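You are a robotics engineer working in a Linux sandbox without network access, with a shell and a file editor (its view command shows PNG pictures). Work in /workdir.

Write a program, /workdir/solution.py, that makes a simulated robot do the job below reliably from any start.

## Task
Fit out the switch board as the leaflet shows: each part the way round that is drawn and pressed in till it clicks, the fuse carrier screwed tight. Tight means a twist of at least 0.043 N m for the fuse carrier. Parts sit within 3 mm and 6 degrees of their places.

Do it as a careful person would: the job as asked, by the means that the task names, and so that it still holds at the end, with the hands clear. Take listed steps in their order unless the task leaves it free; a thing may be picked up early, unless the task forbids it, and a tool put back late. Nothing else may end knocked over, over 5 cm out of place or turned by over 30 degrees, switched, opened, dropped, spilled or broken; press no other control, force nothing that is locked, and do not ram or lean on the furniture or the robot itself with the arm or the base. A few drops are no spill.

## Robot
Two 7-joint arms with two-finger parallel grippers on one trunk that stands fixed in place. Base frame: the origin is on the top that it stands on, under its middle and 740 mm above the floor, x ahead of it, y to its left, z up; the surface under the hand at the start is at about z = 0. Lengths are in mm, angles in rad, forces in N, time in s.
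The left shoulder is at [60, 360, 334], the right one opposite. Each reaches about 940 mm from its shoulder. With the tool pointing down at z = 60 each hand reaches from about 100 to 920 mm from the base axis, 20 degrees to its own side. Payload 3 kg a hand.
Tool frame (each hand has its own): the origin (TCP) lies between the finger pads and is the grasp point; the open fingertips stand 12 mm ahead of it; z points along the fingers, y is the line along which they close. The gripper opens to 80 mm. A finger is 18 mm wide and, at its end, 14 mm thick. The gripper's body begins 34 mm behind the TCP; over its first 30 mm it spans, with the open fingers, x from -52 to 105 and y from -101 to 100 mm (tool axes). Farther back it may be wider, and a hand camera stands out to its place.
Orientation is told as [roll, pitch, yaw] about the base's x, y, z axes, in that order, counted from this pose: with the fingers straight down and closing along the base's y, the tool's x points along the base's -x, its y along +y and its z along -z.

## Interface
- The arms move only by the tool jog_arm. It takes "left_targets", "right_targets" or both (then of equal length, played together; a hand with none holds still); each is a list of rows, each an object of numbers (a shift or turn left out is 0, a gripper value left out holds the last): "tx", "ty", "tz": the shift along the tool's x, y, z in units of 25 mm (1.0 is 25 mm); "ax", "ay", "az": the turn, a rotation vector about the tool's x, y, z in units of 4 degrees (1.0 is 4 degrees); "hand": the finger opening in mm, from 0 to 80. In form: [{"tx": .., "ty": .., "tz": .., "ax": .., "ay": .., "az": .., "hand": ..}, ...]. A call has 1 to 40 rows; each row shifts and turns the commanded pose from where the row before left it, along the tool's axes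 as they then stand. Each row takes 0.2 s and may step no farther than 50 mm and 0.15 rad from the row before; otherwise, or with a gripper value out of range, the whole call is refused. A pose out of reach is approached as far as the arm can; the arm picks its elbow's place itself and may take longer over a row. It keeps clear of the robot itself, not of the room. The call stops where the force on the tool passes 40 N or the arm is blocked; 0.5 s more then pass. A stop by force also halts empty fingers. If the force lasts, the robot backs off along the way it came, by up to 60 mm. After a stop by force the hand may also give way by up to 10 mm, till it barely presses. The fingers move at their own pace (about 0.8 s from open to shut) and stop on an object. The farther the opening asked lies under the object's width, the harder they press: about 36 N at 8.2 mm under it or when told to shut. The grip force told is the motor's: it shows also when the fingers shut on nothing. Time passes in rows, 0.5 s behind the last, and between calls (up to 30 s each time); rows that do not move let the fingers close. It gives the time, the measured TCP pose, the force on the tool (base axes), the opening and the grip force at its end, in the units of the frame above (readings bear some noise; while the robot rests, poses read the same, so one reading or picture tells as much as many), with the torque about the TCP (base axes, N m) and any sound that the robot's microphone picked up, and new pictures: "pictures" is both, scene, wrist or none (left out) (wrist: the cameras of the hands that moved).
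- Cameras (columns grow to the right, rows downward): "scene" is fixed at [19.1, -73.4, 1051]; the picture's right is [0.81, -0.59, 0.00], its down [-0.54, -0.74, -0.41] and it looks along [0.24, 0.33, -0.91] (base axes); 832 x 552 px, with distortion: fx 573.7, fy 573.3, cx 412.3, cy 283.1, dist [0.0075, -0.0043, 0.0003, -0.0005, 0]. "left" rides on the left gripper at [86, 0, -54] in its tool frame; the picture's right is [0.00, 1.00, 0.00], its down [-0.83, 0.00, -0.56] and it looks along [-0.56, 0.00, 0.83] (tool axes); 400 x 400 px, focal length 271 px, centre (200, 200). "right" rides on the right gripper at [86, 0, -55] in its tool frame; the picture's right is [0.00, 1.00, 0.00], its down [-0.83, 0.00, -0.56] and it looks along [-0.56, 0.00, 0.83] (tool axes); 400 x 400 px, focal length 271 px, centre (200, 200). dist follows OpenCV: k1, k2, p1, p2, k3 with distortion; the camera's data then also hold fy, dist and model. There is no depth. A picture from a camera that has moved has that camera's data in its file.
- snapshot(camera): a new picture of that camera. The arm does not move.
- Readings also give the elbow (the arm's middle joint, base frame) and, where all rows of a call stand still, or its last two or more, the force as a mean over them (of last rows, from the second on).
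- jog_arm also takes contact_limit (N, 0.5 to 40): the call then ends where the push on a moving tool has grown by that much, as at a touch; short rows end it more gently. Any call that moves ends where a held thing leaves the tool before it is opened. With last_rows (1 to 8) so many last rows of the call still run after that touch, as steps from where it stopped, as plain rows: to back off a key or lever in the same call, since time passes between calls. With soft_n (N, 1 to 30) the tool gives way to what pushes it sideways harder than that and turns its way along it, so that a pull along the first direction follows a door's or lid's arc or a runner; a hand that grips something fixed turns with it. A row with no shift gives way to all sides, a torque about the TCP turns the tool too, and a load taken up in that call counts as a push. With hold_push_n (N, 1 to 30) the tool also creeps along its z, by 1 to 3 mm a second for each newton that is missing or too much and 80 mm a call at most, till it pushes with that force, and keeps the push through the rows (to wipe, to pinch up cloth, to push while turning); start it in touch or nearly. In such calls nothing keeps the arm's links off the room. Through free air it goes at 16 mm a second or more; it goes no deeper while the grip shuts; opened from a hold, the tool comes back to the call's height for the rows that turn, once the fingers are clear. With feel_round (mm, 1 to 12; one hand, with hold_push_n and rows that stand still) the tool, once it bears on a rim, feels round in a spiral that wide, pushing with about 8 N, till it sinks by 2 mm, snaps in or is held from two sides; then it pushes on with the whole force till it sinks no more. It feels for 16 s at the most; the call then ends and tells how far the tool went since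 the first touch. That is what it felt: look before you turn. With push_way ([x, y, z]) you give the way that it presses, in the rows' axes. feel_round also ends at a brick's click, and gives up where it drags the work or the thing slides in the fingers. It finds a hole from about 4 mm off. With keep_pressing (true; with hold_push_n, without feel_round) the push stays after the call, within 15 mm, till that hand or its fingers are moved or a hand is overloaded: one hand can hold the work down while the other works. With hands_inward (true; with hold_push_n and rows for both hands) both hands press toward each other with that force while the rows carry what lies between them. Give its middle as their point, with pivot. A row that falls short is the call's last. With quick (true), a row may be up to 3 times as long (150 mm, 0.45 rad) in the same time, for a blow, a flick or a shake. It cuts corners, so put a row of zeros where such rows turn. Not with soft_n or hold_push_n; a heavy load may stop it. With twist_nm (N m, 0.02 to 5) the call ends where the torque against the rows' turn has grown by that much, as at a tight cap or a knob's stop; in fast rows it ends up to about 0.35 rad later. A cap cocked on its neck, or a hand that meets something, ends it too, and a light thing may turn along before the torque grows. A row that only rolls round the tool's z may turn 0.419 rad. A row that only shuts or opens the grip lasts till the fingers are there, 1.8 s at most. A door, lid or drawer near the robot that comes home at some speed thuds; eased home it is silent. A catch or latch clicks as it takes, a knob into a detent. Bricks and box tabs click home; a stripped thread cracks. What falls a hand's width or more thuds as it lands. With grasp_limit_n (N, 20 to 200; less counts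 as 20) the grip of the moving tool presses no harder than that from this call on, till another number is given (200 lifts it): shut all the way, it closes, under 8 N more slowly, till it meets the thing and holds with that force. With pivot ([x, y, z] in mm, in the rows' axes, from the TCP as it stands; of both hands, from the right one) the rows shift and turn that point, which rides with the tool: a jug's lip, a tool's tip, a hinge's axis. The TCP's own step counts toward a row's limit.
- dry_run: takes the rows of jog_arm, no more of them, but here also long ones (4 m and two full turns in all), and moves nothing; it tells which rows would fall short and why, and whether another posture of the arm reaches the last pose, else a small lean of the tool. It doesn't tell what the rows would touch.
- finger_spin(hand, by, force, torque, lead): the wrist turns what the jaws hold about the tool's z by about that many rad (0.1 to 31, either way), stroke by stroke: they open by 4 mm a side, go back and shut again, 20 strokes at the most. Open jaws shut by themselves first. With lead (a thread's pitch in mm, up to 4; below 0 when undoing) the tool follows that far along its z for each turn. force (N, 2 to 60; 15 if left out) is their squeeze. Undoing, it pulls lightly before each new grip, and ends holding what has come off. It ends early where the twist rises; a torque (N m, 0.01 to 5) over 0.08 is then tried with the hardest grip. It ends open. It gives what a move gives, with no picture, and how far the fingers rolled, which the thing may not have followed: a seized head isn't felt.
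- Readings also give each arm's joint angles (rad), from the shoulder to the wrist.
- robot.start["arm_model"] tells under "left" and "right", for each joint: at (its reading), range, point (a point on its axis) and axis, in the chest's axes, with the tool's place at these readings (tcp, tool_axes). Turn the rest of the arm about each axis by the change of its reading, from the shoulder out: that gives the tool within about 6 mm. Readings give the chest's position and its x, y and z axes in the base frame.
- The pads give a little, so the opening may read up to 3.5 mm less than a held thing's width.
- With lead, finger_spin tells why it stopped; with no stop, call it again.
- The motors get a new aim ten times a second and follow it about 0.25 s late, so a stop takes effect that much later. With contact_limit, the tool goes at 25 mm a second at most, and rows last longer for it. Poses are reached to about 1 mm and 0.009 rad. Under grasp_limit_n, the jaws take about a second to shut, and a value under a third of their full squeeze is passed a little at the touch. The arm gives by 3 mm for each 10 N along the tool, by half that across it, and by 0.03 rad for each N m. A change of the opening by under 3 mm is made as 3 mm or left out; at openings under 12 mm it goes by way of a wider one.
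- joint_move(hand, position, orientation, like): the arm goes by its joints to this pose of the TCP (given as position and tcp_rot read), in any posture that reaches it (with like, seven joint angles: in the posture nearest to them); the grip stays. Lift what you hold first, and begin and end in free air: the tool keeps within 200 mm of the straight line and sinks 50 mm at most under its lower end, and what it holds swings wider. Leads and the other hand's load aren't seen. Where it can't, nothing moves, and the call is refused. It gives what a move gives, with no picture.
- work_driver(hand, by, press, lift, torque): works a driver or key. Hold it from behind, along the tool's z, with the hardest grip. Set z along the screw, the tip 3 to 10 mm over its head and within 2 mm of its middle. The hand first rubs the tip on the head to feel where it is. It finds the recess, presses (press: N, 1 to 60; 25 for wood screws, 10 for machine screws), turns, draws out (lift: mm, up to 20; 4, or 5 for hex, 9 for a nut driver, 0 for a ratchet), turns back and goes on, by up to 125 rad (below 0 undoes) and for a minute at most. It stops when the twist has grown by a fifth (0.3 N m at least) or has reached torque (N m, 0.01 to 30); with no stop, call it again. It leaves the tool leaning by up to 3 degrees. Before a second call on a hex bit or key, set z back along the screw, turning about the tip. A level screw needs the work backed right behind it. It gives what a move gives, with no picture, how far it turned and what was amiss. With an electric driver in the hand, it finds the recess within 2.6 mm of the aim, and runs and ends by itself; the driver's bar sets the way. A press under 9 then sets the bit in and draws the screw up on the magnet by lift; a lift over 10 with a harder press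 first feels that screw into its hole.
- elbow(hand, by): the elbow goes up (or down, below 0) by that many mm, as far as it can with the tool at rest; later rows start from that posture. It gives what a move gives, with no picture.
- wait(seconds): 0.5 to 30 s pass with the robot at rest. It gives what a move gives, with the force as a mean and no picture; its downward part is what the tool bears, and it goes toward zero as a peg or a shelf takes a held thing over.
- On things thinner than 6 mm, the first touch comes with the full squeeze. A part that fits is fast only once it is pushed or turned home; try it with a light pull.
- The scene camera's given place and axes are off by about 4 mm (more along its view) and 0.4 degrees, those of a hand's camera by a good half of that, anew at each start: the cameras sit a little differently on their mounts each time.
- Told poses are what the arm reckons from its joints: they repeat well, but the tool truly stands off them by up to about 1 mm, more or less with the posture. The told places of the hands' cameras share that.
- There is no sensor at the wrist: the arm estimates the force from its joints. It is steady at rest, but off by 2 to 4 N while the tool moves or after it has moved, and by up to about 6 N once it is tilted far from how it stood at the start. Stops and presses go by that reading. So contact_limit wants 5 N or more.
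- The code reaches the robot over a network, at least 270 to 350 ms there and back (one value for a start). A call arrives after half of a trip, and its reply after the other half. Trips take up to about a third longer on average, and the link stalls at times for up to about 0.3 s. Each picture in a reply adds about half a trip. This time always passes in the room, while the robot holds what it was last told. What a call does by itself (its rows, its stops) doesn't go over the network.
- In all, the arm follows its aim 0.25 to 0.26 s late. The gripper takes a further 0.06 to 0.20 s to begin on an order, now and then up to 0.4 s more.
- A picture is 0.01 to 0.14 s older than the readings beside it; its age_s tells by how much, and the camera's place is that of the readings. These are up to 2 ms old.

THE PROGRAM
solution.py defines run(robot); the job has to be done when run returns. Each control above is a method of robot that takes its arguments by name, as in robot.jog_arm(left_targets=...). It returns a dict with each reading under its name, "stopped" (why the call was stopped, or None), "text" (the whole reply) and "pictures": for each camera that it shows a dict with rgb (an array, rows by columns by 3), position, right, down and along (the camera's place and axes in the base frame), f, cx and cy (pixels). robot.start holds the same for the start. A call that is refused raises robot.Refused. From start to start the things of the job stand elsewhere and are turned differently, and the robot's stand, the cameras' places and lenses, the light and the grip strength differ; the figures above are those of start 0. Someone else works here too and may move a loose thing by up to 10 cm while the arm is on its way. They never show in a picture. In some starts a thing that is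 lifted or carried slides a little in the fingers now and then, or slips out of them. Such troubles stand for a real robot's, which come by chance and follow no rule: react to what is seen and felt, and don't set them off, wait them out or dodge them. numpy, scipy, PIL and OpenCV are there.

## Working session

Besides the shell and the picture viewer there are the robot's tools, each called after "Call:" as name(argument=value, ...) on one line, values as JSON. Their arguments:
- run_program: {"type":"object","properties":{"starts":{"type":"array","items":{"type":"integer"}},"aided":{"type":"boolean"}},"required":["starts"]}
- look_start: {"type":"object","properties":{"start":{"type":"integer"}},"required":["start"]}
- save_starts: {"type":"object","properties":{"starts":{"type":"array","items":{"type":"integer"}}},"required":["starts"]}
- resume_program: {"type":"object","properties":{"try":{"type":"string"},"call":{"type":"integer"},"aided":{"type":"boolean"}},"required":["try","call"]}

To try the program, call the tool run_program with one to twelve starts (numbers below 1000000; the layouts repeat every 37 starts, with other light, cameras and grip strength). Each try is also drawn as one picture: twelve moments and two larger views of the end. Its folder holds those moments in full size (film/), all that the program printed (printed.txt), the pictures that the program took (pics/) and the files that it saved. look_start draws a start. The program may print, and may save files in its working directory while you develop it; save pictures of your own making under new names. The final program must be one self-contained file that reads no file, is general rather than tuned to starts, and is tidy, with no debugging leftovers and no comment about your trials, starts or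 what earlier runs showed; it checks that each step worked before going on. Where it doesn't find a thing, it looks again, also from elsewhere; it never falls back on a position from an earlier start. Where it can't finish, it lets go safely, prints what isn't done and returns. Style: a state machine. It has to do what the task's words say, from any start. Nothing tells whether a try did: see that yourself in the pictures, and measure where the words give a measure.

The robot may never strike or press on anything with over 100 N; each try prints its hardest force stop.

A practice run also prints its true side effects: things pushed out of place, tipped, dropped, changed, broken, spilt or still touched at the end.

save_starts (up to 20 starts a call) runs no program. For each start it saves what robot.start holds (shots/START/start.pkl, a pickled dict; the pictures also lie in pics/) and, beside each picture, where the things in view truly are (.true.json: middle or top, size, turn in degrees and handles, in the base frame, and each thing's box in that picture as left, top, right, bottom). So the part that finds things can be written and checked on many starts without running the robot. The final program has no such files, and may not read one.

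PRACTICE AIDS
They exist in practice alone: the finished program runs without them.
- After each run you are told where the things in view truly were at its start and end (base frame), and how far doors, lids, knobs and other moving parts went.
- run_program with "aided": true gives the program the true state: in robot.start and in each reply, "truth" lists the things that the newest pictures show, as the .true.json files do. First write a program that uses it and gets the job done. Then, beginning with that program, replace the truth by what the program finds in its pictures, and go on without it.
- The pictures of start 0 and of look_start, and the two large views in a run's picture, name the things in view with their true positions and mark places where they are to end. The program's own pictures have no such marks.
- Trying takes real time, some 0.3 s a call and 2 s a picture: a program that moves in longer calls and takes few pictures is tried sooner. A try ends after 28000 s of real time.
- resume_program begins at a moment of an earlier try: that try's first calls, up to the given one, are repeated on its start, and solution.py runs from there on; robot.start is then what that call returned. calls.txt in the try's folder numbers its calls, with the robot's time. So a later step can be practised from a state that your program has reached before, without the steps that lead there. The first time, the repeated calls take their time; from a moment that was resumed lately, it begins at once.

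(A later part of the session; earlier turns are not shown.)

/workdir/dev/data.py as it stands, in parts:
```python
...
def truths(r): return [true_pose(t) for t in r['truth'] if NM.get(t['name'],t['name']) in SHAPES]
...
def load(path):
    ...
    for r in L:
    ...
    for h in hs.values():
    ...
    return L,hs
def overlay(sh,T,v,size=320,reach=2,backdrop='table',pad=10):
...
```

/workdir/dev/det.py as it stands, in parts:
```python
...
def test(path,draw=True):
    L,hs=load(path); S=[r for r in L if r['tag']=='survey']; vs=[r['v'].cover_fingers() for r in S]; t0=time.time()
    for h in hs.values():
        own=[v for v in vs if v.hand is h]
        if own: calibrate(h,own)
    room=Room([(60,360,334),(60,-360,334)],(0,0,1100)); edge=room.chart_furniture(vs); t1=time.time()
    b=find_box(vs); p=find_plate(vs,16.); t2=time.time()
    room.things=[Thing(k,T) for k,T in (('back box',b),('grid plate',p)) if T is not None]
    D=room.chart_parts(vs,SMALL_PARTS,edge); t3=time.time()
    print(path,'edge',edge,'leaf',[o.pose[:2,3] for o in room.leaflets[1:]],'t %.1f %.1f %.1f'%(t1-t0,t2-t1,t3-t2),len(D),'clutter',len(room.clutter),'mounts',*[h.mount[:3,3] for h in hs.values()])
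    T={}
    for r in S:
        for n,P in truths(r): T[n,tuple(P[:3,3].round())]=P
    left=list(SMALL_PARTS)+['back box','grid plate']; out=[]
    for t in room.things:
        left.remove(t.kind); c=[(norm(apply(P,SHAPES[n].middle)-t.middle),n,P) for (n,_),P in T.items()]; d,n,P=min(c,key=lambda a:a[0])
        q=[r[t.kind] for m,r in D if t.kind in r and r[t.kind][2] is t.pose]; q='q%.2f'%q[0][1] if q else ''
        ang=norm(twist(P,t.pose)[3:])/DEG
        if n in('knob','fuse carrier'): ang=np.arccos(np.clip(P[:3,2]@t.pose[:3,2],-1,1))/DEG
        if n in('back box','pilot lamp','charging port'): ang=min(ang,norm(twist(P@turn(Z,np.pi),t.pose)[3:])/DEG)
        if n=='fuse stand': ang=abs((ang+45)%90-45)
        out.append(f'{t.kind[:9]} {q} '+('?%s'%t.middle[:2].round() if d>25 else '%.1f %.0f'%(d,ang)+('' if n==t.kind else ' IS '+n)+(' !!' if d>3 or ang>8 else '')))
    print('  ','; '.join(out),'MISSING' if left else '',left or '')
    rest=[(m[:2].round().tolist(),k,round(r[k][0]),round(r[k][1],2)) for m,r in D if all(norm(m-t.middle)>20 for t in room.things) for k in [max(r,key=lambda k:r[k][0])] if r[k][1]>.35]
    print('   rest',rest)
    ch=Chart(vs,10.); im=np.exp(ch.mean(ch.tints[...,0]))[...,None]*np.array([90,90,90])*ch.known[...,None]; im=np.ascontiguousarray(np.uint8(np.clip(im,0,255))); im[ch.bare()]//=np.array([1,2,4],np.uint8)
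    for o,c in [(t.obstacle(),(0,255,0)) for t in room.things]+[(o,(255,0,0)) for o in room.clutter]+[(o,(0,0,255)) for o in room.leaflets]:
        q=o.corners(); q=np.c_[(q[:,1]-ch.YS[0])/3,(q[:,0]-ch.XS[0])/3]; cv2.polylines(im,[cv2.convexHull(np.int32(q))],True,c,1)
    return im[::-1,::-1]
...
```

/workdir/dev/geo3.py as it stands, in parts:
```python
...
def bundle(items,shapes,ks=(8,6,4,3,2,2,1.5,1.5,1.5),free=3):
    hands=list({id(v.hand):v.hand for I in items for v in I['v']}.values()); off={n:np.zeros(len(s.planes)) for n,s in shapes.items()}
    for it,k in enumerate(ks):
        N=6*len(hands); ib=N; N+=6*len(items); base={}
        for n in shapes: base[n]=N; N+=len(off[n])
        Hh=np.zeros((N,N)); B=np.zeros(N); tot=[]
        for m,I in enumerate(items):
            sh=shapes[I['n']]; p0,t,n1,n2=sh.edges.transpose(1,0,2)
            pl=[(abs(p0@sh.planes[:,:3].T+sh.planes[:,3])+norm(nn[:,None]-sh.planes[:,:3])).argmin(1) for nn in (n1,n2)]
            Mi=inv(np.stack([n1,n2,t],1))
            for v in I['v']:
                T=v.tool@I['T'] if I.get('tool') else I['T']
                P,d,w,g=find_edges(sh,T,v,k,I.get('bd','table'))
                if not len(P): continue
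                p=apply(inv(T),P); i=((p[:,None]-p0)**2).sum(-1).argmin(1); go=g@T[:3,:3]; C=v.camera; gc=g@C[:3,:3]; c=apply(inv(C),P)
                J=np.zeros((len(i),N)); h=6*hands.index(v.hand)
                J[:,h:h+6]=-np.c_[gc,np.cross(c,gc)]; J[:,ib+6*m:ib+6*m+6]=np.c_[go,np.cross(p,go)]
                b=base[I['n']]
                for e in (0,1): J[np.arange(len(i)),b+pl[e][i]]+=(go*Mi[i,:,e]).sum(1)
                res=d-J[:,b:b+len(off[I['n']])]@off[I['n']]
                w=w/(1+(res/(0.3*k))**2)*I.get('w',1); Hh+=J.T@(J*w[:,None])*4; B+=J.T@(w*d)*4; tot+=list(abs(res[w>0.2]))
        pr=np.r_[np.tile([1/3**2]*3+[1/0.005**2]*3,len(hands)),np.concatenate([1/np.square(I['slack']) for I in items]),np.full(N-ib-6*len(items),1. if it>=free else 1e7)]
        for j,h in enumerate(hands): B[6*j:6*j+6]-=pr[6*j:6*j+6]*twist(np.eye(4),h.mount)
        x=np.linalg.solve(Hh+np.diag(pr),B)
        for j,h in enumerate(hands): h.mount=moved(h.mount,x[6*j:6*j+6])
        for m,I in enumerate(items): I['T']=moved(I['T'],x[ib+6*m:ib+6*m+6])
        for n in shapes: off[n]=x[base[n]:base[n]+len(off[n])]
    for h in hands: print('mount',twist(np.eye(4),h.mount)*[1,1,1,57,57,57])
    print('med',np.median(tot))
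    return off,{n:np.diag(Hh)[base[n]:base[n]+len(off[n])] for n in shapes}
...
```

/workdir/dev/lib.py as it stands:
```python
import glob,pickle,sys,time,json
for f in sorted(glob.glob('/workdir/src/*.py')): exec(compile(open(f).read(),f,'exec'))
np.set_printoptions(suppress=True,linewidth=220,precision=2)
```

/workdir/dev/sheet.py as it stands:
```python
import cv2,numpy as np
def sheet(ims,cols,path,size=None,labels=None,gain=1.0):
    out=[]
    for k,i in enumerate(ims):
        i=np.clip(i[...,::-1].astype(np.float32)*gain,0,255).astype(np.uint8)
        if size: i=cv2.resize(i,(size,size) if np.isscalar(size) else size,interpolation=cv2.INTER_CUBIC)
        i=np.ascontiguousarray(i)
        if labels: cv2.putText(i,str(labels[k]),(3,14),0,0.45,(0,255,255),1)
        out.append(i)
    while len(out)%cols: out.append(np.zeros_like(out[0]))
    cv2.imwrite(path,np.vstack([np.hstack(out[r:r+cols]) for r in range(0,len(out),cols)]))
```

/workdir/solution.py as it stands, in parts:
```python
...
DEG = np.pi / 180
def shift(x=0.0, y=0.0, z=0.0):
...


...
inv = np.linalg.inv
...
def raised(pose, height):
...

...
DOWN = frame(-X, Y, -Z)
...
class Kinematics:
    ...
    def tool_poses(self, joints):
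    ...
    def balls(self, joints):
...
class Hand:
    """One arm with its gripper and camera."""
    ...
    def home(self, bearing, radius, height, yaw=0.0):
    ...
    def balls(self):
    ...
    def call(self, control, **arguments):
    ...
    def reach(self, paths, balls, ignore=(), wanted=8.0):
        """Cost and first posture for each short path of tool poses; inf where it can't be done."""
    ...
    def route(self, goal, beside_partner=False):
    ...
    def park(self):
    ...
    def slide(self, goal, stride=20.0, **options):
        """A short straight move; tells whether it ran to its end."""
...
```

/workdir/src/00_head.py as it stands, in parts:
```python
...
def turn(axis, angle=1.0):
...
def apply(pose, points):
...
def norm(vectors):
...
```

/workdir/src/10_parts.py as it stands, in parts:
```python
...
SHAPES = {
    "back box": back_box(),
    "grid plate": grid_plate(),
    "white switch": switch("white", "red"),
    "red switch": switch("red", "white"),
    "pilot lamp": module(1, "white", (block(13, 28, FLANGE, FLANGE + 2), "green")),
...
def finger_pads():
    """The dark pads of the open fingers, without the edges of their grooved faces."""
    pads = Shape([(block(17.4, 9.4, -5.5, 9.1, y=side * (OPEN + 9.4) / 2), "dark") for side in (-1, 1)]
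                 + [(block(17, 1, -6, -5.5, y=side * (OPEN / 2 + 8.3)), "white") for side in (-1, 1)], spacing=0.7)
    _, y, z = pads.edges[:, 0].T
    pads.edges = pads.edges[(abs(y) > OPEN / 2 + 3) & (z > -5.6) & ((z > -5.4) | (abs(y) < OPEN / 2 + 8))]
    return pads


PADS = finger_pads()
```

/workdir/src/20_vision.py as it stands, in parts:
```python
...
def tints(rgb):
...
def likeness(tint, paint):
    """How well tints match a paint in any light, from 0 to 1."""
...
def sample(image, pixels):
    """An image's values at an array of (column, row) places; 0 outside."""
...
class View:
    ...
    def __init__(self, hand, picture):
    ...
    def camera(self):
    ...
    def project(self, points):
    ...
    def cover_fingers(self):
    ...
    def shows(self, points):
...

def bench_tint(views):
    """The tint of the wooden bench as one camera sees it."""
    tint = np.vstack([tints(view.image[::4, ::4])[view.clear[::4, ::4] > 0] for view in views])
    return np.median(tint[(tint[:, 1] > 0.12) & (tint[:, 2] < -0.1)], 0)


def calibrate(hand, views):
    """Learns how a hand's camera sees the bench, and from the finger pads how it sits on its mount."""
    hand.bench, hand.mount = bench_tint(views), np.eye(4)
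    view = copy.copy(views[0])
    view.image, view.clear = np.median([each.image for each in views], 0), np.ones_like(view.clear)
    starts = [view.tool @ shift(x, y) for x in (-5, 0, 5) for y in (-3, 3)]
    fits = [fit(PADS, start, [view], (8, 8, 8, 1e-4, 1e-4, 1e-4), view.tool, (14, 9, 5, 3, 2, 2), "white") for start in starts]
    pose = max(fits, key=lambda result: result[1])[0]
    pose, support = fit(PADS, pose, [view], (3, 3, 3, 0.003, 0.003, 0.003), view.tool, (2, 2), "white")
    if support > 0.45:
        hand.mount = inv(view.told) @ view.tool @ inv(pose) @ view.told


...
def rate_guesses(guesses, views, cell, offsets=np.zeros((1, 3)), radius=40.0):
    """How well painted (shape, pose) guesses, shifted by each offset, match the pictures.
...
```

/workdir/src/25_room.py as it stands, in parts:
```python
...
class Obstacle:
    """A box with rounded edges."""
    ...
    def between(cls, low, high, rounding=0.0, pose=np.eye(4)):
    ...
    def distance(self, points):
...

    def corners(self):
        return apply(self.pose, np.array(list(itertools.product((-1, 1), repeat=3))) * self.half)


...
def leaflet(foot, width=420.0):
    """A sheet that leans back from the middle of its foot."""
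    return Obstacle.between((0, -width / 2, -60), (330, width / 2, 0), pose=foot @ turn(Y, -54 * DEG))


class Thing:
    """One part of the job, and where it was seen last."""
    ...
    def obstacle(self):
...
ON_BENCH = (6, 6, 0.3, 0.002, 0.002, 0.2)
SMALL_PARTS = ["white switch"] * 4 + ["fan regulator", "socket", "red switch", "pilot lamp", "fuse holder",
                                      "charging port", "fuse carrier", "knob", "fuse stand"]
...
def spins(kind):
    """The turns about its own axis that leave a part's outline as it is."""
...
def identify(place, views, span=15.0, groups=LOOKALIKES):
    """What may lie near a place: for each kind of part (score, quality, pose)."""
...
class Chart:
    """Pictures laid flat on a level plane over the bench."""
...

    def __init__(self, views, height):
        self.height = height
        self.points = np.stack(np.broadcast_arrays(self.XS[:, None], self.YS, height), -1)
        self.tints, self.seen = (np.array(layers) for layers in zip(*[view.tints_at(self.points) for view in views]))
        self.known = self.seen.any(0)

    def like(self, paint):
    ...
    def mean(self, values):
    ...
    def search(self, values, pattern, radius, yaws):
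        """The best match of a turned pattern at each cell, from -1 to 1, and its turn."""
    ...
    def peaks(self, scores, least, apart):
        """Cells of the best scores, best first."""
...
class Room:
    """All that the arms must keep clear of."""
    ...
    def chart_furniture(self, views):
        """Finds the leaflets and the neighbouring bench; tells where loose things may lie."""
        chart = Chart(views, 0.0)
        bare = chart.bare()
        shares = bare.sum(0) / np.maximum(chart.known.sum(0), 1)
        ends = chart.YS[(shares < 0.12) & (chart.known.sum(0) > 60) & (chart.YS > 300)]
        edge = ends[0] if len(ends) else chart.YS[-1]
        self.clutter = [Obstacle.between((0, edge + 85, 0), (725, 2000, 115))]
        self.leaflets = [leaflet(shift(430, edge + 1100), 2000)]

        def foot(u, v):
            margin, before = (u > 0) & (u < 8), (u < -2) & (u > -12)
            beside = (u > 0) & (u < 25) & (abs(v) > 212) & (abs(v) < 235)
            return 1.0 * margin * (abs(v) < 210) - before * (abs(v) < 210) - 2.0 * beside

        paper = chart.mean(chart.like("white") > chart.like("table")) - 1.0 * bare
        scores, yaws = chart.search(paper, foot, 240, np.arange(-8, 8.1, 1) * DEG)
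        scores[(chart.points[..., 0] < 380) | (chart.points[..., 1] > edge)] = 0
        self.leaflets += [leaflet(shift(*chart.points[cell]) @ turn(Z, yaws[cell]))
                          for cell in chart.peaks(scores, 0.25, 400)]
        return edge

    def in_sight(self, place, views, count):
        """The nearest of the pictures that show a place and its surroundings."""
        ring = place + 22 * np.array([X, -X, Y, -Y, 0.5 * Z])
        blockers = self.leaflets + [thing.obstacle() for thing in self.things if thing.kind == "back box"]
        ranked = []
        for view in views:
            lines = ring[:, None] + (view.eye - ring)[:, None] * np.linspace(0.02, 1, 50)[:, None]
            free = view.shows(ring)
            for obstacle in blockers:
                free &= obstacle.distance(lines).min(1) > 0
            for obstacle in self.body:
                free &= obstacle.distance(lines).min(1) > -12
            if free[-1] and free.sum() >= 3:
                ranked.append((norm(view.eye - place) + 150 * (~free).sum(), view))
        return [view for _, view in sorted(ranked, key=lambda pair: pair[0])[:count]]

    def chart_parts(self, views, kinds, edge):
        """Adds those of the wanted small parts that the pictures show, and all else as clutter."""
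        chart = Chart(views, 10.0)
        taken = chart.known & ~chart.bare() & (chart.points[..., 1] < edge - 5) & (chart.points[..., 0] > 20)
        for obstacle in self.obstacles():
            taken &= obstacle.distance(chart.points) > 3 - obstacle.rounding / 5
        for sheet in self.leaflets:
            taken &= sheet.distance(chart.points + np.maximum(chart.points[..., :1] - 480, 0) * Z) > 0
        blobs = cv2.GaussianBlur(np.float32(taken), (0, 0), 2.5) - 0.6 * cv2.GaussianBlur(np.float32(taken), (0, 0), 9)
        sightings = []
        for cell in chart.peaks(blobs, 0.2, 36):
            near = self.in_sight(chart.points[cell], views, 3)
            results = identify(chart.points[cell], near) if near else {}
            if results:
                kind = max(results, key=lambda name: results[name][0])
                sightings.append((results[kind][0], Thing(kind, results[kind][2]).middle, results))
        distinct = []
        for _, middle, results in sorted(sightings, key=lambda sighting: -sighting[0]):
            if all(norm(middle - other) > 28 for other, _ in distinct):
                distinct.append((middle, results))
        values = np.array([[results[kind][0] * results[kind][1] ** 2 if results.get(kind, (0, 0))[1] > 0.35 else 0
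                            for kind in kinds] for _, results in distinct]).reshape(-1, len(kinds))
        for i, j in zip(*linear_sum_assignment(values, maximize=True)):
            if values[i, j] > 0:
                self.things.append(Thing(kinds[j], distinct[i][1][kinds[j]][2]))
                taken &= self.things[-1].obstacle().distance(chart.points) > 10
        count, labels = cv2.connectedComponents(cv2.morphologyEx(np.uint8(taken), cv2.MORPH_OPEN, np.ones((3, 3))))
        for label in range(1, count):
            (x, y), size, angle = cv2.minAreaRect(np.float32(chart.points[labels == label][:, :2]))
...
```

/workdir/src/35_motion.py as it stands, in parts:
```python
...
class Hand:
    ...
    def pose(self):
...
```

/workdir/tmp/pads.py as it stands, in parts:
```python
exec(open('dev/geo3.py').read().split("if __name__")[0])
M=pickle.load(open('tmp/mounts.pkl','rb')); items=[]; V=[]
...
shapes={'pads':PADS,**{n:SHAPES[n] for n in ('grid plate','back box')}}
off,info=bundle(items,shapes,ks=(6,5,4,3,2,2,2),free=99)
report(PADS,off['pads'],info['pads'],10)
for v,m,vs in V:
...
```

View /workdir/tmp/a.png

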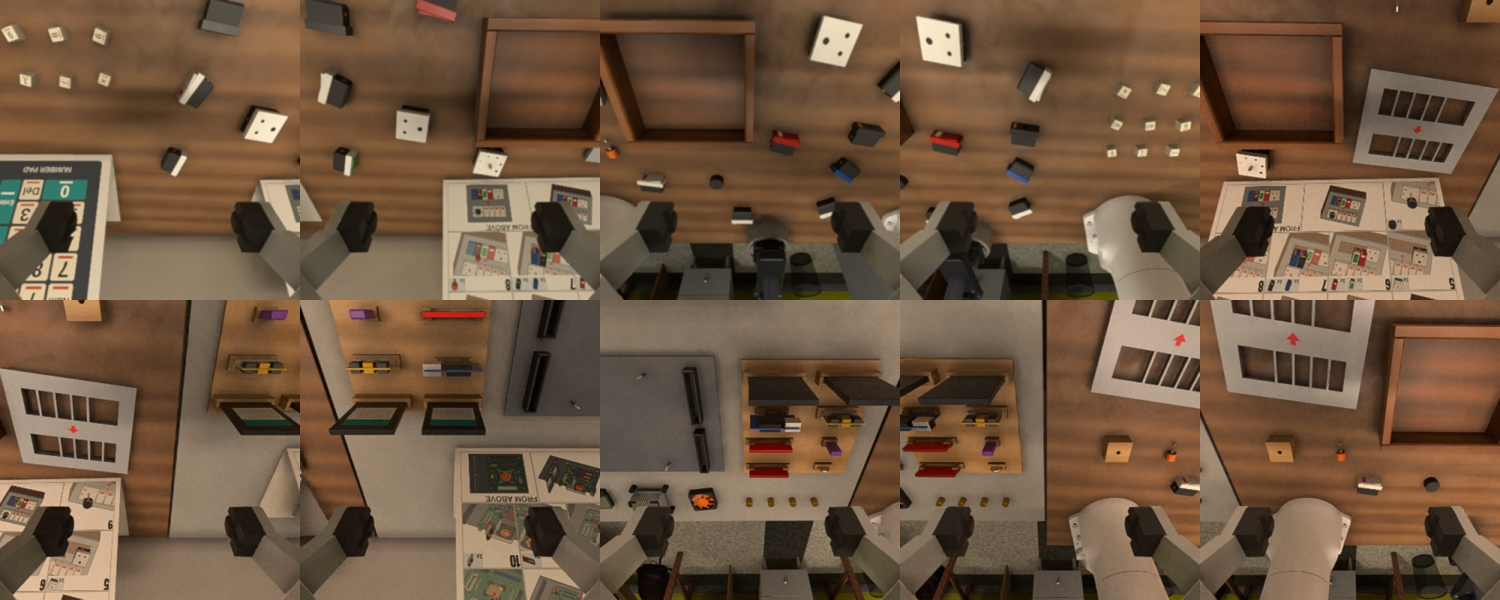

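```bash
cd /workdir && python3 - <<'E'
s=open('src/20_vision.py').read()
a=s.index('def bench_tint'); b=s.index('def calibrate')
s=s[:a]+'''def bench_tint(views):
    """The tint of the bench before the robot, as one camera sees it."""
    points = np.stack(np.broadcast_arrays(np.arange(140, 430, 4.0)[:, None], np.arange(-330, 360, 4.0), 0.0), -1)
    pixels = [view.project(points) for view in views]
    tint = np.vstack([tints(sample(view.image, at))[sample(view.clear, at) > 0.99] for view, at in zip(views, pixels)])
    warmth = tint[:, 1] - tint[:, 2]
    return np.median(tint[abs(warmth - np.percentile(warmth, 60)) < 0.13], 0)


'''+s[b:]
open('src/20_vision.py','w').write(s)
s=open('src/25_room.py').read()
s=s.replace('''    def corners(self):''','''    def hides(self, points, eye):
        """Whether it stands between the eye and each point."""
        start, half = apply(inv(self.pose), eye), self.half + 0.8 * self.rounding
        rays = (points - eye) @ self.pose[:3, :3] + 1e-9
        near, far = (-start - np.sign(rays) * half) / rays, (-start + np.sign(rays) * half) / rays
        return np.maximum(near.max(-1), 0) < np.minimum(far.min(-1), 1)

    def corners(self):''')
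s=s.replace('''    def __init__(self, views, height):
        self.height = height
''','''    def __init__(self, views, height, screens=()):
''')
s=s.replace('''        self.known = self.seen.any(0)
''','''        for view, seen in zip(views, self.seen):
            for screen in screens:
                seen[seen] = ~screen.hides(self.points[seen], view.eye)
        self.known = self.seen.any(0)
''')
s=s.replace('''        chart = Chart(views, 0.0)
        bare = chart.bare()
''','''        chart = Chart(views, 0.0, self.body + [thing.obstacle() for thing in self.things])
        bare = chart.bare()
''')
s=s.replace('''        scores[(chart.points[..., 0] < 380) | (chart.points[..., 1] > edge)] = 0
''','''        seen = cv2.blur(np.float32(chart.known), (int(420 / chart.CELL), 3), borderType=cv2.BORDER_CONSTANT)
        scores *= (abs(chart.points[..., 0] - 500) < 110) * (chart.points[..., 1] < edge) / np.maximum(seen, 0.4) ** 0.8
''').replace("chart.peaks(scores, 0.25, 400)","chart.peaks(scores, 0.4, 400)")
a=s.index('    def in_sight'); b=s.index('        blobs = cv2.Gauss')
s=s[:a]+'''    def screens(self):
        """What may hide a small part from a camera."""
        return self.body + self.leaflets + [thing.obstacle() for thing in self.things if thing.kind in BIG_PARTS]

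    def in_sight(self, place, views, count):
        """The nearest of the pictures that show a place and its surroundings."""
        ring = place + 22 * np.array([X, -X, Y, -Y, 0.5 * Z])
        ranked = []
        for view in views:
            free = view.shows(ring) & ~np.any([screen.hides(ring, view.eye) for screen in self.screens()], 0)
            if free[-1] and free.sum() >= 3:
                ranked.append((norm(view.eye - place) + 150 * (~free).sum(), view))
        return [view for _, view in sorted(ranked, key=lambda pair: pair[0])[:count]]

    def chart_parts(self, views, kinds, edge):
        """Adds those of the wanted small parts that the pictures show, and all else as clutter."""
        chart = Chart(views, 10.0, self.screens())
        x, y = chart.points[..., 0], chart.points[..., 1]
        taken = chart.known & ~chart.bare() & (y < edge - 5) & (x > 20) & (x < 670)
        for thing in self.things:
            taken &= thing.obstacle().distance(chart.points) > 5
'''+s[b:]
s=s.replace('''SMALL_PARTS = [''','''BIG_PARTS = ["back box", "grid plate"]
SMALL_PARTS = [''')
s=s.replace('''    return Obstacle.between((0, -width / 2, -60), (330, width / 2, 0), pose=foot @ turn(Y, -54 * DEG))''','''    return Obstacle.between((0, -width / 2, -60), (330, width / 2, 0), pose=foot @ turn(Y, -54 * DEG))''')
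open('src/25_room.py','w').write(s)
s=open('dev/det.py').read()
s=s.replace("edge=room.chart_furniture(vs); t1","t1").replace("    D=room.chart_parts","    edge=room.chart_furniture(vs); D=room.chart_parts").replace("round(r[k][1],2))","float(round(r[k][1],2)))").replace("print('   rest',rest)","print('   rest',rest[:6])")
s=s.replace("[o.pose[:2,3] for o in room.leaflets[1:]]","[apply(o.pose,(-165,0,30))[:2].round().tolist() for o in room.leaflets[1:]]")
open('dev/det.py','w').write(s)
E
OMP_NUM_THREADS=1 python3 dev/det.py '009_start*'
```

```text
runs/009_start0/log.pkl edge 610.0 leaf [[555.0, 286.0], [492.0, -410.0]] t 0.2 1.5 4.6 18 clutter 23 mounts [ 2.18 -0.15  4.29] [-0.9   0.45 -1.37]
   back box  0.9 0; grid plat  0.8 0; fuse stan q0.69 1.3 0; fan regul q0.69 2.1 0; socket q0.73 1.0 1; fuse hold q0.76 0.7 1; white swi q0.62 0.7 0; charging  q0.52 1.3 0; white swi q0.59 1.1 1; white swi q0.51 2.0 0; red switc q0.47 1.3 1; pilot lam q0.67 ?[ 509. -247.]; white swi q0.59 ?[ 509. -371.]; knob q0.54 2.2 0 MISSING ['fuse carrier']
   rest [([183.0, -92.0], 'white switch', 1317, 0.5), ([529.0, -210.0], 'fan regulator', 1279, 0.46), ([508.0, -332.0], 'white switch', 857, 0.4), ([32.0, 20.0], 'fuse holder', 829, 0.41)]
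runs/009_start11/log.pkl edge 460.0 leaf [[498.0, 79.0], [444.0, -482.0]] t 0.1 1.5 3.9 18 clutter 25 mounts [-0.94  1.01  5.29] [ 1.11 -0.75  1.85]
   back box  0.5 0; grid plat  0.7 0; socket q0.83 0.7 0; fuse stan q0.77 0.6 0; fan regul q0.73 2.5 85 !!; white swi q0.63 0.4 0; white swi q0.60 0.9 0 IS pilot lamp; white swi q0.57 0.2 0; charging  q0.58 0.4 0; white swi q0.56 0.3 0; pilot lam q0.69 ?[ 459. -393.]; red switc q0.53 1.7 0; knob q0.36 6.0 144 IS fuse holder !!; fuse carr q0.45 0.3 0 MISSING ['fuse holder']
   rest [([631.0, -112.0], 'fan regulator', 1705, 0.57), ([458.0, -364.0], 'fan regulator', 1384, 0.47), ([118.0, -29.0], 'white switch', 938, 0.39)]
runs/009_start15/log.pkl edge 709.0 leaf [[549.0, 328.0], [492.0, -308.0]] t 0.2 1.5 5.8 26 clutter 24 mounts [-1.97  2.11 -4.16] [-0.72  1.58 -3.36]
   back box  0.5 1; grid plat  1.1 0; socket q0.76 1.4 0; fan regul q0.77 2.7 0; fuse stan q0.75 0.6 0; white swi q0.66 1.7 1; white swi q0.67 1.3 1; white swi q0.64 0.8 1 IS pilot lamp; white swi q0.61 1.7 180 !!; charging  q0.58 0.9 0; red switc q0.59 1.7 0; pilot lam q0.69 ?[ 509. -143.]; fuse hold q0.56 1.4 0; knob q0.55 2.0 0; fuse carr q0.52 1.0 1  
   rest [([562.0, 304.0], 'fan regulator', 1682, 0.52), ([561.0, 243.0], 'fan regulator', 1572, 0.49), ([508.0, -328.0], 'fan regulator', 1468, 0.48), ([561.0, 410.0], 'fan regulator', 1442, 0.47), ([285.0, 97.0], 'white switch', 1290, 0.53), ([565.0, 528.0], 'fan regulator', 1275, 0.39)]
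runs/009_start2/log.pkl edge 508.0 leaf [[549.0, 193.0], [492.0, -500.0]] t 0.1 1.5 4.8 21 clutter 27 mounts [-0.28 -0.35 -1.39] [-1.62  3.08  0.29]
   back box  0.6 1; grid plat  0.9 0; socket q0.85 1.2 0; fuse stan q0.77 1.3 0; fan regul q0.52 2.3 90 !!; white swi q0.66 0.4 0; white swi q0.58 4.1 2 !!; white swi q0.70 ?[ 508. -340.]; white swi q0.49 3.4 1 !!; charging  q0.48 2.4 0; fuse hold q0.62 ?[41.  2.]; pilot lam q0.58 ?[ 508. -473.]; knob q0.36 1.6 0; fuse carr q0.41 2.3 0 MISSING ['red switch']
   rest [([284.0, -146.0], 'fuse holder', 1515, 0.55), ([565.0, 9.0], 'fan regulator', 1493, 0.45), ([566.0, 101.0], 'socket', 1457, 0.46), ([497.0, -190.0], 'pilot lamp', 1209, 0.49), ([32.0, 31.0], 'socket', 1072, 0.39), ([78.0, 421.0], 'white switch', 562, 0.36)]
runs/009_start5/log.pkl edge 808.0 leaf [[546.0, 457.0], [492.0, -212.0]] t 0.2 1.5 5.8 21 clutter 33 mounts [ 0.45  1.05 -2.43] [ 0.   -0.91 -0.99]
   back box  1.2 0; grid plat  1.3 0; socket q0.74 1.1 0; fuse stan q0.77 1.9 0; fan regul q0.82 2.5 0; fuse hold q0.65 0.7 180 !!; white swi q0.69 0.4 1; white swi q0.61 1.2 1; pilot lam q0.69 0.7 1; red switc q0.51 0.6 0; white swi q0.67 ?[510. -36.]; charging  q0.48 1.3 0; white swi q0.67 ?[ 510. -181.]; knob q0.54 1.0 0; fuse carr q0.40 1.0 1  
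   rest [([661.0, -19.0], 'socket', 1853, 0.66), ([530.0, -13.0], 'fan regulator', 1649, 0.57), ([458.0, 256.0], 'white switch', 1519, 0.61), ([509.0, -226.0], 'fan regulator', 1321, 0.43), ([150.0, 77.0], 'white switch', 1084, 0.45), ([509.0, -142.0], 'white switch', 973, 0.45)]
```

```bash
cd /workdir && python3 - <<'E'
s=open('src/25_room.py').read()
s=s.replace('''            for screen in screens:
                seen[seen] = ~screen.hides(self.points[seen], view.eye)''','''            behind = view.eye + (self.points - view.eye) * view.eye[2] / (view.eye[2] - height)
            for screen in screens:
                seen[seen] = ~screen.hides(behind[seen], view.eye)''')
s=s.replace('''            margin, before = (u > 0) & (u < 8), (u < -2) & (u > -12)''','''            margin, before = (u > 0) & (u < 15), (u < 0) & (u > -15)''')
s=s.replace('''        paper = chart.mean(chart.like("white") > chart.like("table")) - 1.0 * bare
        scores, yaws = chart.search(paper, foot''','''        scores, yaws = chart.search(chart.known - 2.0 * bare, foot''')
s=s.replace("np.maximum(seen, 0.4) ** 0.8","np.maximum(seen, 0.3) ** 0.5").replace("chart.peaks(scores, 0.4, 400)","chart.peaks(scores, 0.36, 400)")
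s=s.replace('''            results = identify(chart.points[cell], near) if near else {}
''','''            results = self.plausible(identify(chart.points[cell], near)) if near else {}
''')
s=s.replace('''    def chart_parts(''','''    def plausible(self, results):
        """Those findings that match well enough and lie in nothing else."""
        return {kind: result for kind, result in results.items() if result[1] > 0.3 and all(
            screen.distance(Thing(kind, result[2]).middle) + screen.rounding / 4 > 3 for screen in self.screens())}

    def chart_parts(''')
s=s.replace("if results.get(kind, (0, 0))[1] > 0.35 else 0","if kind in results else 0")
open('src/25_room.py','w').write(s)
E
OMP_NUM_THREADS=1 python3 dev/det.py '009_start*'; cat > tmp/p.py <<'E'
exec(open('dev/data.py').read())
ims=[]
for k in (0,2,5,11,15):
    L,hs=load(f'runs/009_start{k}/log.pkl'); h=hs['right']; vs=[r['v'].cover_fingers() for r in L if r['tag']=='survey' and r['hand']=='right']
    calibrate(h,vs); v=copy.copy(vs[0]); v.image=np.median([q.image for q in vs],0); v.clear=np.ones_like(v.clear)
    print(fit(PADS,v.tool,[v],(3,3,3,.003,.003,.003),v.tool,(2,2),'white')[1])
    ims.append(overlay(PADS,v.tool,v,900,backdrop='white')[330:570])
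sheet(ims,2,'tmp/b.png')
E
python3 tmp/p.py
```

```text
runs/009_start0/log.pkl edge 610.0 leaf [[555.0, 283.0], [492.0, -410.0]] t 0.2 1.9 4.2 12 clutter 15 mounts [ 2.18 -0.15  4.29] [-0.9   0.45 -1.37]
   back box  0.9 0; grid plat  0.8 0; fan regul q0.78 2.3 0; fuse stan q0.69 1.3 0; socket q0.73 1.0 1; fuse hold q0.76 0.7 1; white swi q0.62 0.7 0; charging  q0.52 1.3 0; white swi q0.59 1.1 1; white swi q0.51 2.0 0; red switc q0.47 1.3 1; white swi q0.50 1.6 0; pilot lam q0.32 1.3 2; knob q0.54 2.2 0 MISSING ['fuse carrier']
   rest []
runs/009_start11/log.pkl edge 460.0 leaf [[501.0, 82.0], [441.0, -485.0]] t 0.2 1.9 3.8 12 clutter 18 mounts [-0.94  1.01  5.29] [ 1.11 -0.75  1.85]
   back box  0.5 0; grid plat  0.7 0; socket q0.83 0.7 0; fuse stan q0.77 0.6 0; white swi q0.63 0.4 0; fan regul q0.57 ?[ 631. -112.]; pilot lam q0.60 1.9 0; white swi q0.57 0.2 0; charging  q0.58 0.4 0; white swi q0.56 0.3 0; red switc q0.53 1.7 0; white swi q0.39 1.3 180 !!; knob q0.36 6.0 144 IS fuse holder !!; fuse carr q0.45 0.3 0 MISSING ['fuse holder']
   rest []
runs/009_start15/log.pkl edge 709.0 leaf [[549.0, 328.0], [492.0, -311.0], [405.0, 706.0]] t 0.2 1.9 4.1 13 clutter 17 mounts [-1.97  2.11 -4.16] [-0.72  1.58 -3.36]
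   back box  0.5 1; grid plat  1.1 0; socket q0.76 1.4 0; fan regul q0.77 2.7 0; fuse stan q0.75 0.6 0; white swi q0.66 1.7 1; white swi q0.67 1.3 1; white swi q0.64 0.8 1 IS pilot lamp; pilot lam q0.61 2.4 0 IS white switch; charging  q0.58 0.9 0; red switc q0.59 1.7 0; white swi q0.53 0.4 0; fuse hold q0.56 1.4 0; knob q0.54 1.8 0; fuse carr q0.52 1.0 1  
   rest []
runs/009_start2/log.pkl edge 508.0 leaf [[549.0, 193.0], [492.0, -500.0]] t 0.2 1.7 3.5 14 clutter 17 mounts [-0.28 -0.35 -1.39] [-1.62  3.08  0.29]
   back box  0.6 1; grid plat  0.9 0; socket q0.85 1.2 0; fuse stan q0.77 1.3 0; fan regul q0.52 2.3 90 !!; white swi q0.66 0.4 0; fuse hold q0.55 1.3 0; white swi q0.59 4.1 2 !!; white swi q0.49 3.4 1 !!; charging  q0.48 2.4 0; pilot lam q0.49 2.3 0; red switc q0.34 0.7 0; white swi q0.33 1.2 0; knob q0.36 1.6 0; fuse carr q0.41 2.3 0  
   rest [([48.0, 9.0], 'fuse holder', 1046, 0.55)]
runs/009_start5/log.pkl edge 808.0 leaf [[546.0, 457.0], [492.0, -212.0]] t 0.2 1.7 4.6 14 clutter 26 mounts [ 0.45  1.05 -2.43] [ 0.   -0.91 -0.99]
   back box  1.2 0; grid plat  1.3 0; socket q0.74 1.1 0; fuse stan q0.77 1.9 0; fan regul q0.82 2.5 0; fuse hold q0.65 0.7 180 !!; white swi q0.55 ?[639. -14.]; white swi q0.69 0.4 1; white swi q0.61 1.2 1; pilot lam q0.69 0.7 1; white swi q0.61 0.9 0; red switc q0.51 0.6 0; charging  q0.48 1.3 0; knob q0.54 1.0 0; fuse carr q0.40 1.0 1  
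   rest [([661.0, -19.0], 'socket', 1853, 0.66), ([150.0, 77.0], 'white switch', 1084, 0.45)]
0.7238805970149254
0.7014925373134329
0.7164179104477612
0.664179104477612
0.6791044776119403
```

View /workdir/tmp/b.png

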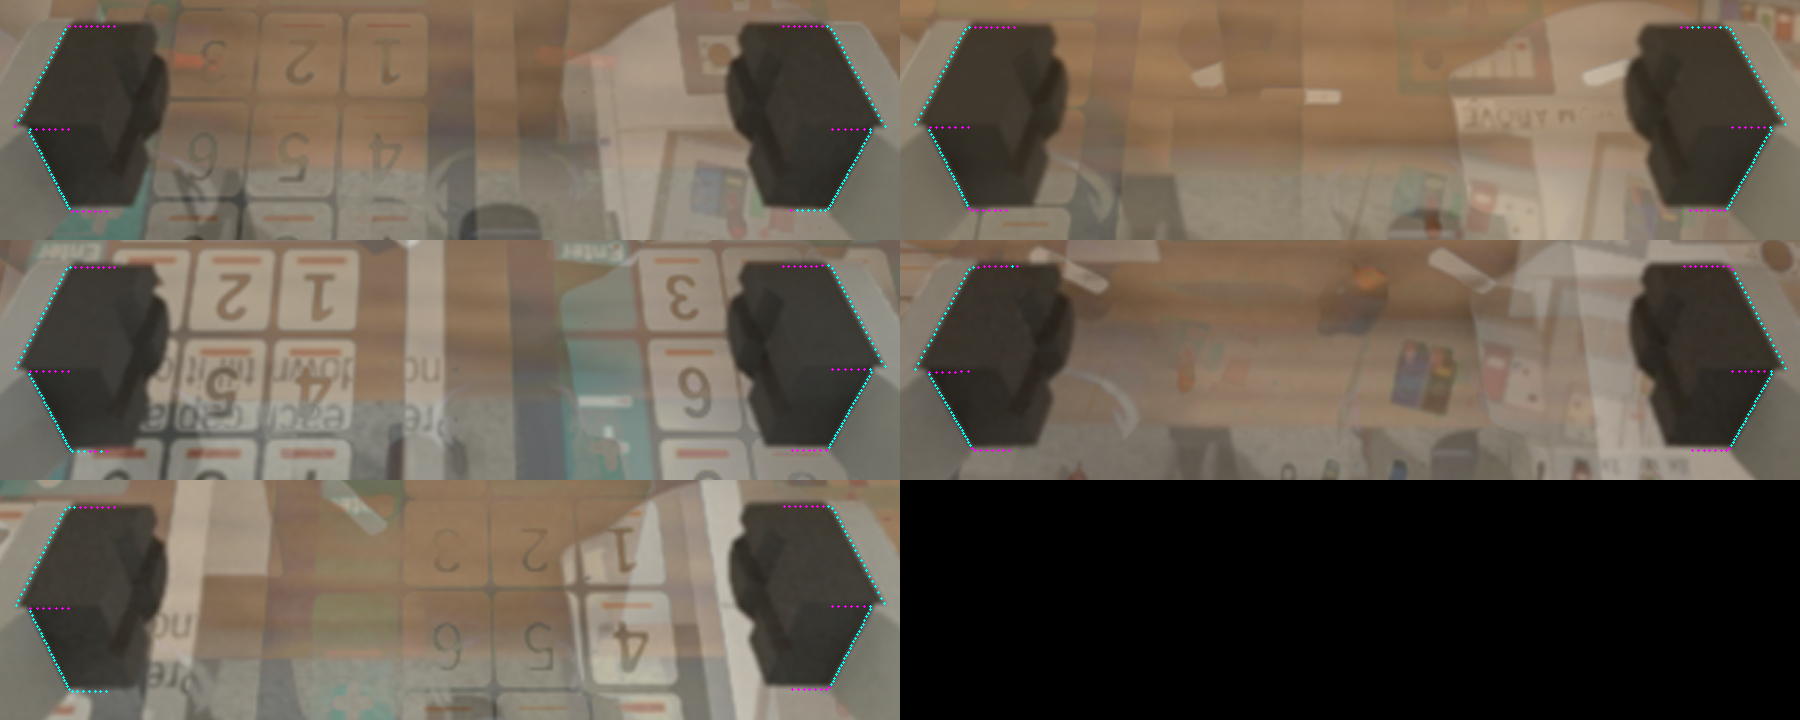

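```bash
cd /workdir && python3 - <<'E'
s=open('src/25_room.py').read()
s=s.replace("(0, -width / 2, -60)","(0, -width / 2, -170)")
s=s.replace('''            margin, before = (u > 0) & (u < 15), (u < 0) & (u > -15)
            beside = (u > 0) & (u < 25) & (abs(v) > 212) & (abs(v) < 235)
            return 1.0 * margin * (abs(v) < 210) - before * (abs(v) < 210) - 2.0 * beside
''','''            before, beside = (u < 0) & (u > -15), (u > 0) & (u < 70) & (abs(v) < 240)
            return np.where(abs(v) < 210, ((u > 0) & (u < 50)) - 1.0 * before, -0.7 * beside)
''')
s=s.replace('''        scores, yaws = chart.search(chart.known - 2.0 * bare, foot''','''        chart.known[:, chart.YS > edge - 10] = False
        scores, yaws = chart.search(chart.known * (1 - 2.0 * bare), foot''')
s=s.replace("chart.peaks(blobs, 0.2, 36)","chart.peaks(blobs, 0.12, 34)")
open('src/25_room.py','w').write(s)
s=open('dev/det.py').read().replace("(-165,0,30)","(-165,0,85)"); open('dev/det.py','w').write(s)
s=open('dev/geo3.py').read()
s=s.replace("        x=np.linalg.solve(Hh","        for n in shapes: pr[base[n]:base[n]+len(off[n])]=np.maximum(pr[base[n]:base[n]+len(off[n])],getattr(shapes[n],'stiff',0))\n        x=np.linalg.solve(Hh"); open('dev/geo3.py','w').write(s)
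s=open('tmp/pads.py').read()
s=s.replace("off,info=bundle","PADS.stiff=1e7*(abs(PADS.planes[:,0])>.5); SHAPES['grid plate'].stiff=SHAPES['back box'].stiff=1e7\noff,info=bundle").replace("free=99","free=0").replace("w=.0001","w=.1").replace("info['pads'],10","info['pads'],3")
open('tmp/pads.py','w').write(s)
E
python3 tmp/pads.py | tail -9; cat > tmp/tw.py <<'E'
exec(open('dev/data.py').read())
COL={'table':(120,80,40),'dark':(0,0,0),'white':(255,255,255),'red':(255,0,0),'green':(0,255,0)}
ims=[];lab=[]
for k in (15,11,0):
    L,hs=load(f'runs/009_start{k}/log.pkl'); S=[r for r in L if r['tag']=='survey']; vs=[r['v'].cover_fingers() for r in S]
    for h in hs.values(): calibrate(h,[v for v in vs if v.hand is h])
    room=Room([(60,360,334),(60,-360,334)],(0,0,1100)); room.leaflets=[]
    T={(n,tuple(P[:3,3].round())):P for r in S for n,P in truths(r) if n in('pilot lamp','white switch')}
    for (n,_),P in T.items():
        near=room.in_sight(P[:3,3],vs,3); P,_=fit(SHAPES[n],P,near,ON_BENCH)
        g=[(SHAPES[q],P@s) for q in('white switch','pilot lamp') for s in spins(q)][:3]
        sc=rate_guesses(g,near,.6)[0][:,0]; print(k,n,sc)
        if n=='pilot lamp' or sc.argmax():
            for v in near[:2]:
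                c=v.project(P[:3,3]).astype(int); im=cv2.getRectSubPix(v.image,(64,64),tuple(map(float,c))); im=cv2.resize(im,(200,200),interpolation=cv2.INTER_CUBIC); t=tints(np.maximum(im,0))-v.hand.bench
                lk=np.array([likeness(t,p) for p in COL]); m=np.array(list(COL.values()))[lk.argmax(0)]; m[lk.max(0)<.15]=(255,0,255)
                ims+=[im*1.4,m]; lab+=[f'{k} {n}','']
sheet(ims,8,'tmp/a.png',labels=lab)
E
python3 tmp/tw.py
```

```text
   dark -x:8.70(-0.00) -y:49.59(+0.19) -z:5.20(-0.30) +z:9.75(+0.65) +x:8.70(-0.00)
   dark +y:49.39(-0.01)
   white +z:-5.77(-0.27) +y:-47.74(+0.06)
   white -y:-47.93(-0.13)
[-0.26  0.16  0.14  0.03 -0.17  0.16] 0.6791044776119403
[ 0.01 -0.13  0.18  0.05  0.11  0.11] 0.746268656716418
[-0.64 -0.47  0.19 -0.   -0.02 -0.1 ] 0.7686567164179104
[-0.29  0.18  0.58  0.01 -0.12 -0.01] 0.6716417910447762
[-0.09  0.48 -0.18  0.22 -0.05  0.01] 0.7238805970149254
15 white switch [1149.7  1087.48 1014.48]
15 white switch [1051.7  1055.9  1048.11]
15 white switch [1166.3  1157.94 1152.35]
15 white switch [1054.67  968.42  877.84]
15 pilot lamp [1094.55 1084.51 1082.24]
11 white switch [601.45 604.98 553.43]
11 white switch [990.46 977.   948.48]
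11 white switch [1200.05 1190.52 1179.31]
11 white switch [941.64 839.55 705.75]
11 pilot lamp [1032.36 1032.92 1022.68]
0 white switch [1056.78  944.49  771.66]
0 white switch [858.3  766.03 667.09]
0 white switch [855.35 724.85 552.13]
0 white switch [958.57 817.19 616.34]
0 pilot lamp [595.71 580.05 688.63]
```

View /workdir/tmp/a.png

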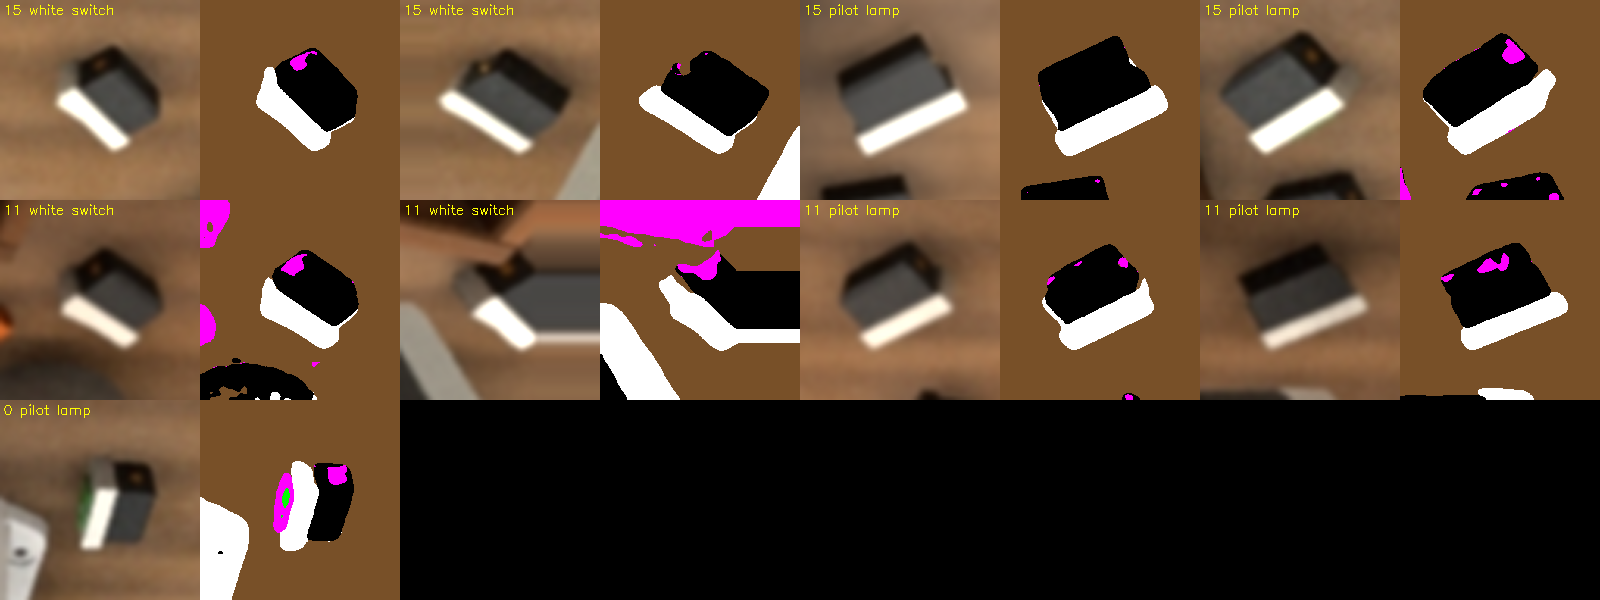

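```bash
cd /workdir && sed -i 's/block(17.4, 9.4, -5.5, 9.1, y=side \* (OPEN + 9.4) \/ 2)/block(17.4, 9.5, -5.3, 9.7, y=side * (OPEN + 9.5) \/ 2)/; s/block(17, 1, -6, -5.5, y=side \* (OPEN \/ 2 + 8.3))/block(17, 1, -6, -5.3, y=side * (OPEN \/ 2 + 8.6))/; s/(z > -5.6) & ((z > -5.4) | (abs(y) < OPEN \/ 2 + 8))/(z > -5.4) \& ((z > -5.2) | (abs(y) < OPEN \/ 2 + 8.3))/' src/10_parts.py && python3 tmp/pads.py | tail -9
for k in 0 2 5 11 15; do echo == $k; cut -c1-260 runs/009_start$k/printed.txt; done
```

```text
   dark -x:8.70(-0.00) -y:49.58(+0.08) -z:5.19(-0.11) +z:9.82(+0.12) +x:8.70(-0.00)
   dark +y:49.38(-0.12)
   white +z:-5.62(-0.32) +y:-47.91(+0.19)
   white -y:-48.09(+0.01)
[-0.12  0.17  0.04  0.03 -0.17  0.14] 0.8235294117647058
[ 0.25 -0.14  0.1   0.02  0.12  0.13] 0.8602941176470589
[-0.37 -0.44  0.11  0.   -0.03 -0.08] 0.9044117647058824
[-0.18  0.17  0.48 -0.01 -0.12  0.  ] 0.8602941176470589
[ 0.18  0.48 -0.28  0.2  -0.05  0.03] 0.8897058823529411
== 0
wooden back box the left arm refused a move: it found no way there; nothing moved
fuse carrier the left arm refused a move: it found no way there; nothing moved
white switch the right arm has no free way
23 125.2
== 2
white switch the right arm refused a move: it found no way there; nothing moved
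white switch the right arm has no free way
fuse carrier the right arm refused a move: it found no way there; nothing moved
25 127.7
== 5
number pad the right arm refused a move: it found no way there; nothing moved
25 133.0
== 11
grid plate the left arm refused a move: it found no way there; nothing moved
regulator knob the right arm has no free way
25 142.2
== 15
wooden back box the left arm refused a move: it found no way there; nothing moved
wooden back box the left arm refused a move: it found no way there; nothing moved
fuse stand the left arm has no free way
26 137.4
```

```bash
cd /workdir && cat > dev/t7.py <<'E'
import pickle
def run(robot):
    rd = dict(robot.start); room = Room([(60,360,334),(60,-360,334)], rd['pictures']['scene']['position'])
    L, R = Hand('left', robot, rd, room), Hand('right', robot, rd, room); L.partner, R.partner = R, L
    R.parked = R.home(-0.2, 330, 450)
    for h in (L, R): h.slide(raised(h.pose, 100), 40)
    R.park(); L.park(); rng = np.random.default_rng(1); log = []
    room.leaflets = [leaflet(shift(490), 3000)]
    while len(log) < 150:
        p = shift(rng.uniform(100, 480), rng.uniform(-50, 700), rng.uniform(150, 260)) @ turn(Z, rng.uniform(-3.14, 3.14)) @ DOWN @ turn(Y, rng.choice([0, 0, -.7, .4]))
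        c, q = L.reach(p[None, None], L.balls())
        if not np.isfinite(c[0]): continue
        try: route = L.route(q[0])
        except Setback: log.append((L.joints, q[0], 'noway', 0, None)); continue
        for j in route:
            a, t = L.joints, rd['clock']; aim = L.arm.tool_poses(j[None])[0]
            try:
                r = L.call('joint_move', hand='left', position=aim[:3, 3].tolist(), orientation=Rotation.from_matrix((aim @ DOWN)[:3, :3]).as_euler('xyz').tolist(), like=j.tolist())
                log.append((a, j, r['stopped'], rd['clock'] - t, L.joints))
            except robot.Refused as e:
                log.append((a, j, str(e), 0, None)); break
    pickle.dump((log, robot.start), open('log.pkl', 'wb')); print(sum(l[2] is None for l in log))
E
cat src/*.py dev/t7.py > solution.py
```

```text
(no output)
```

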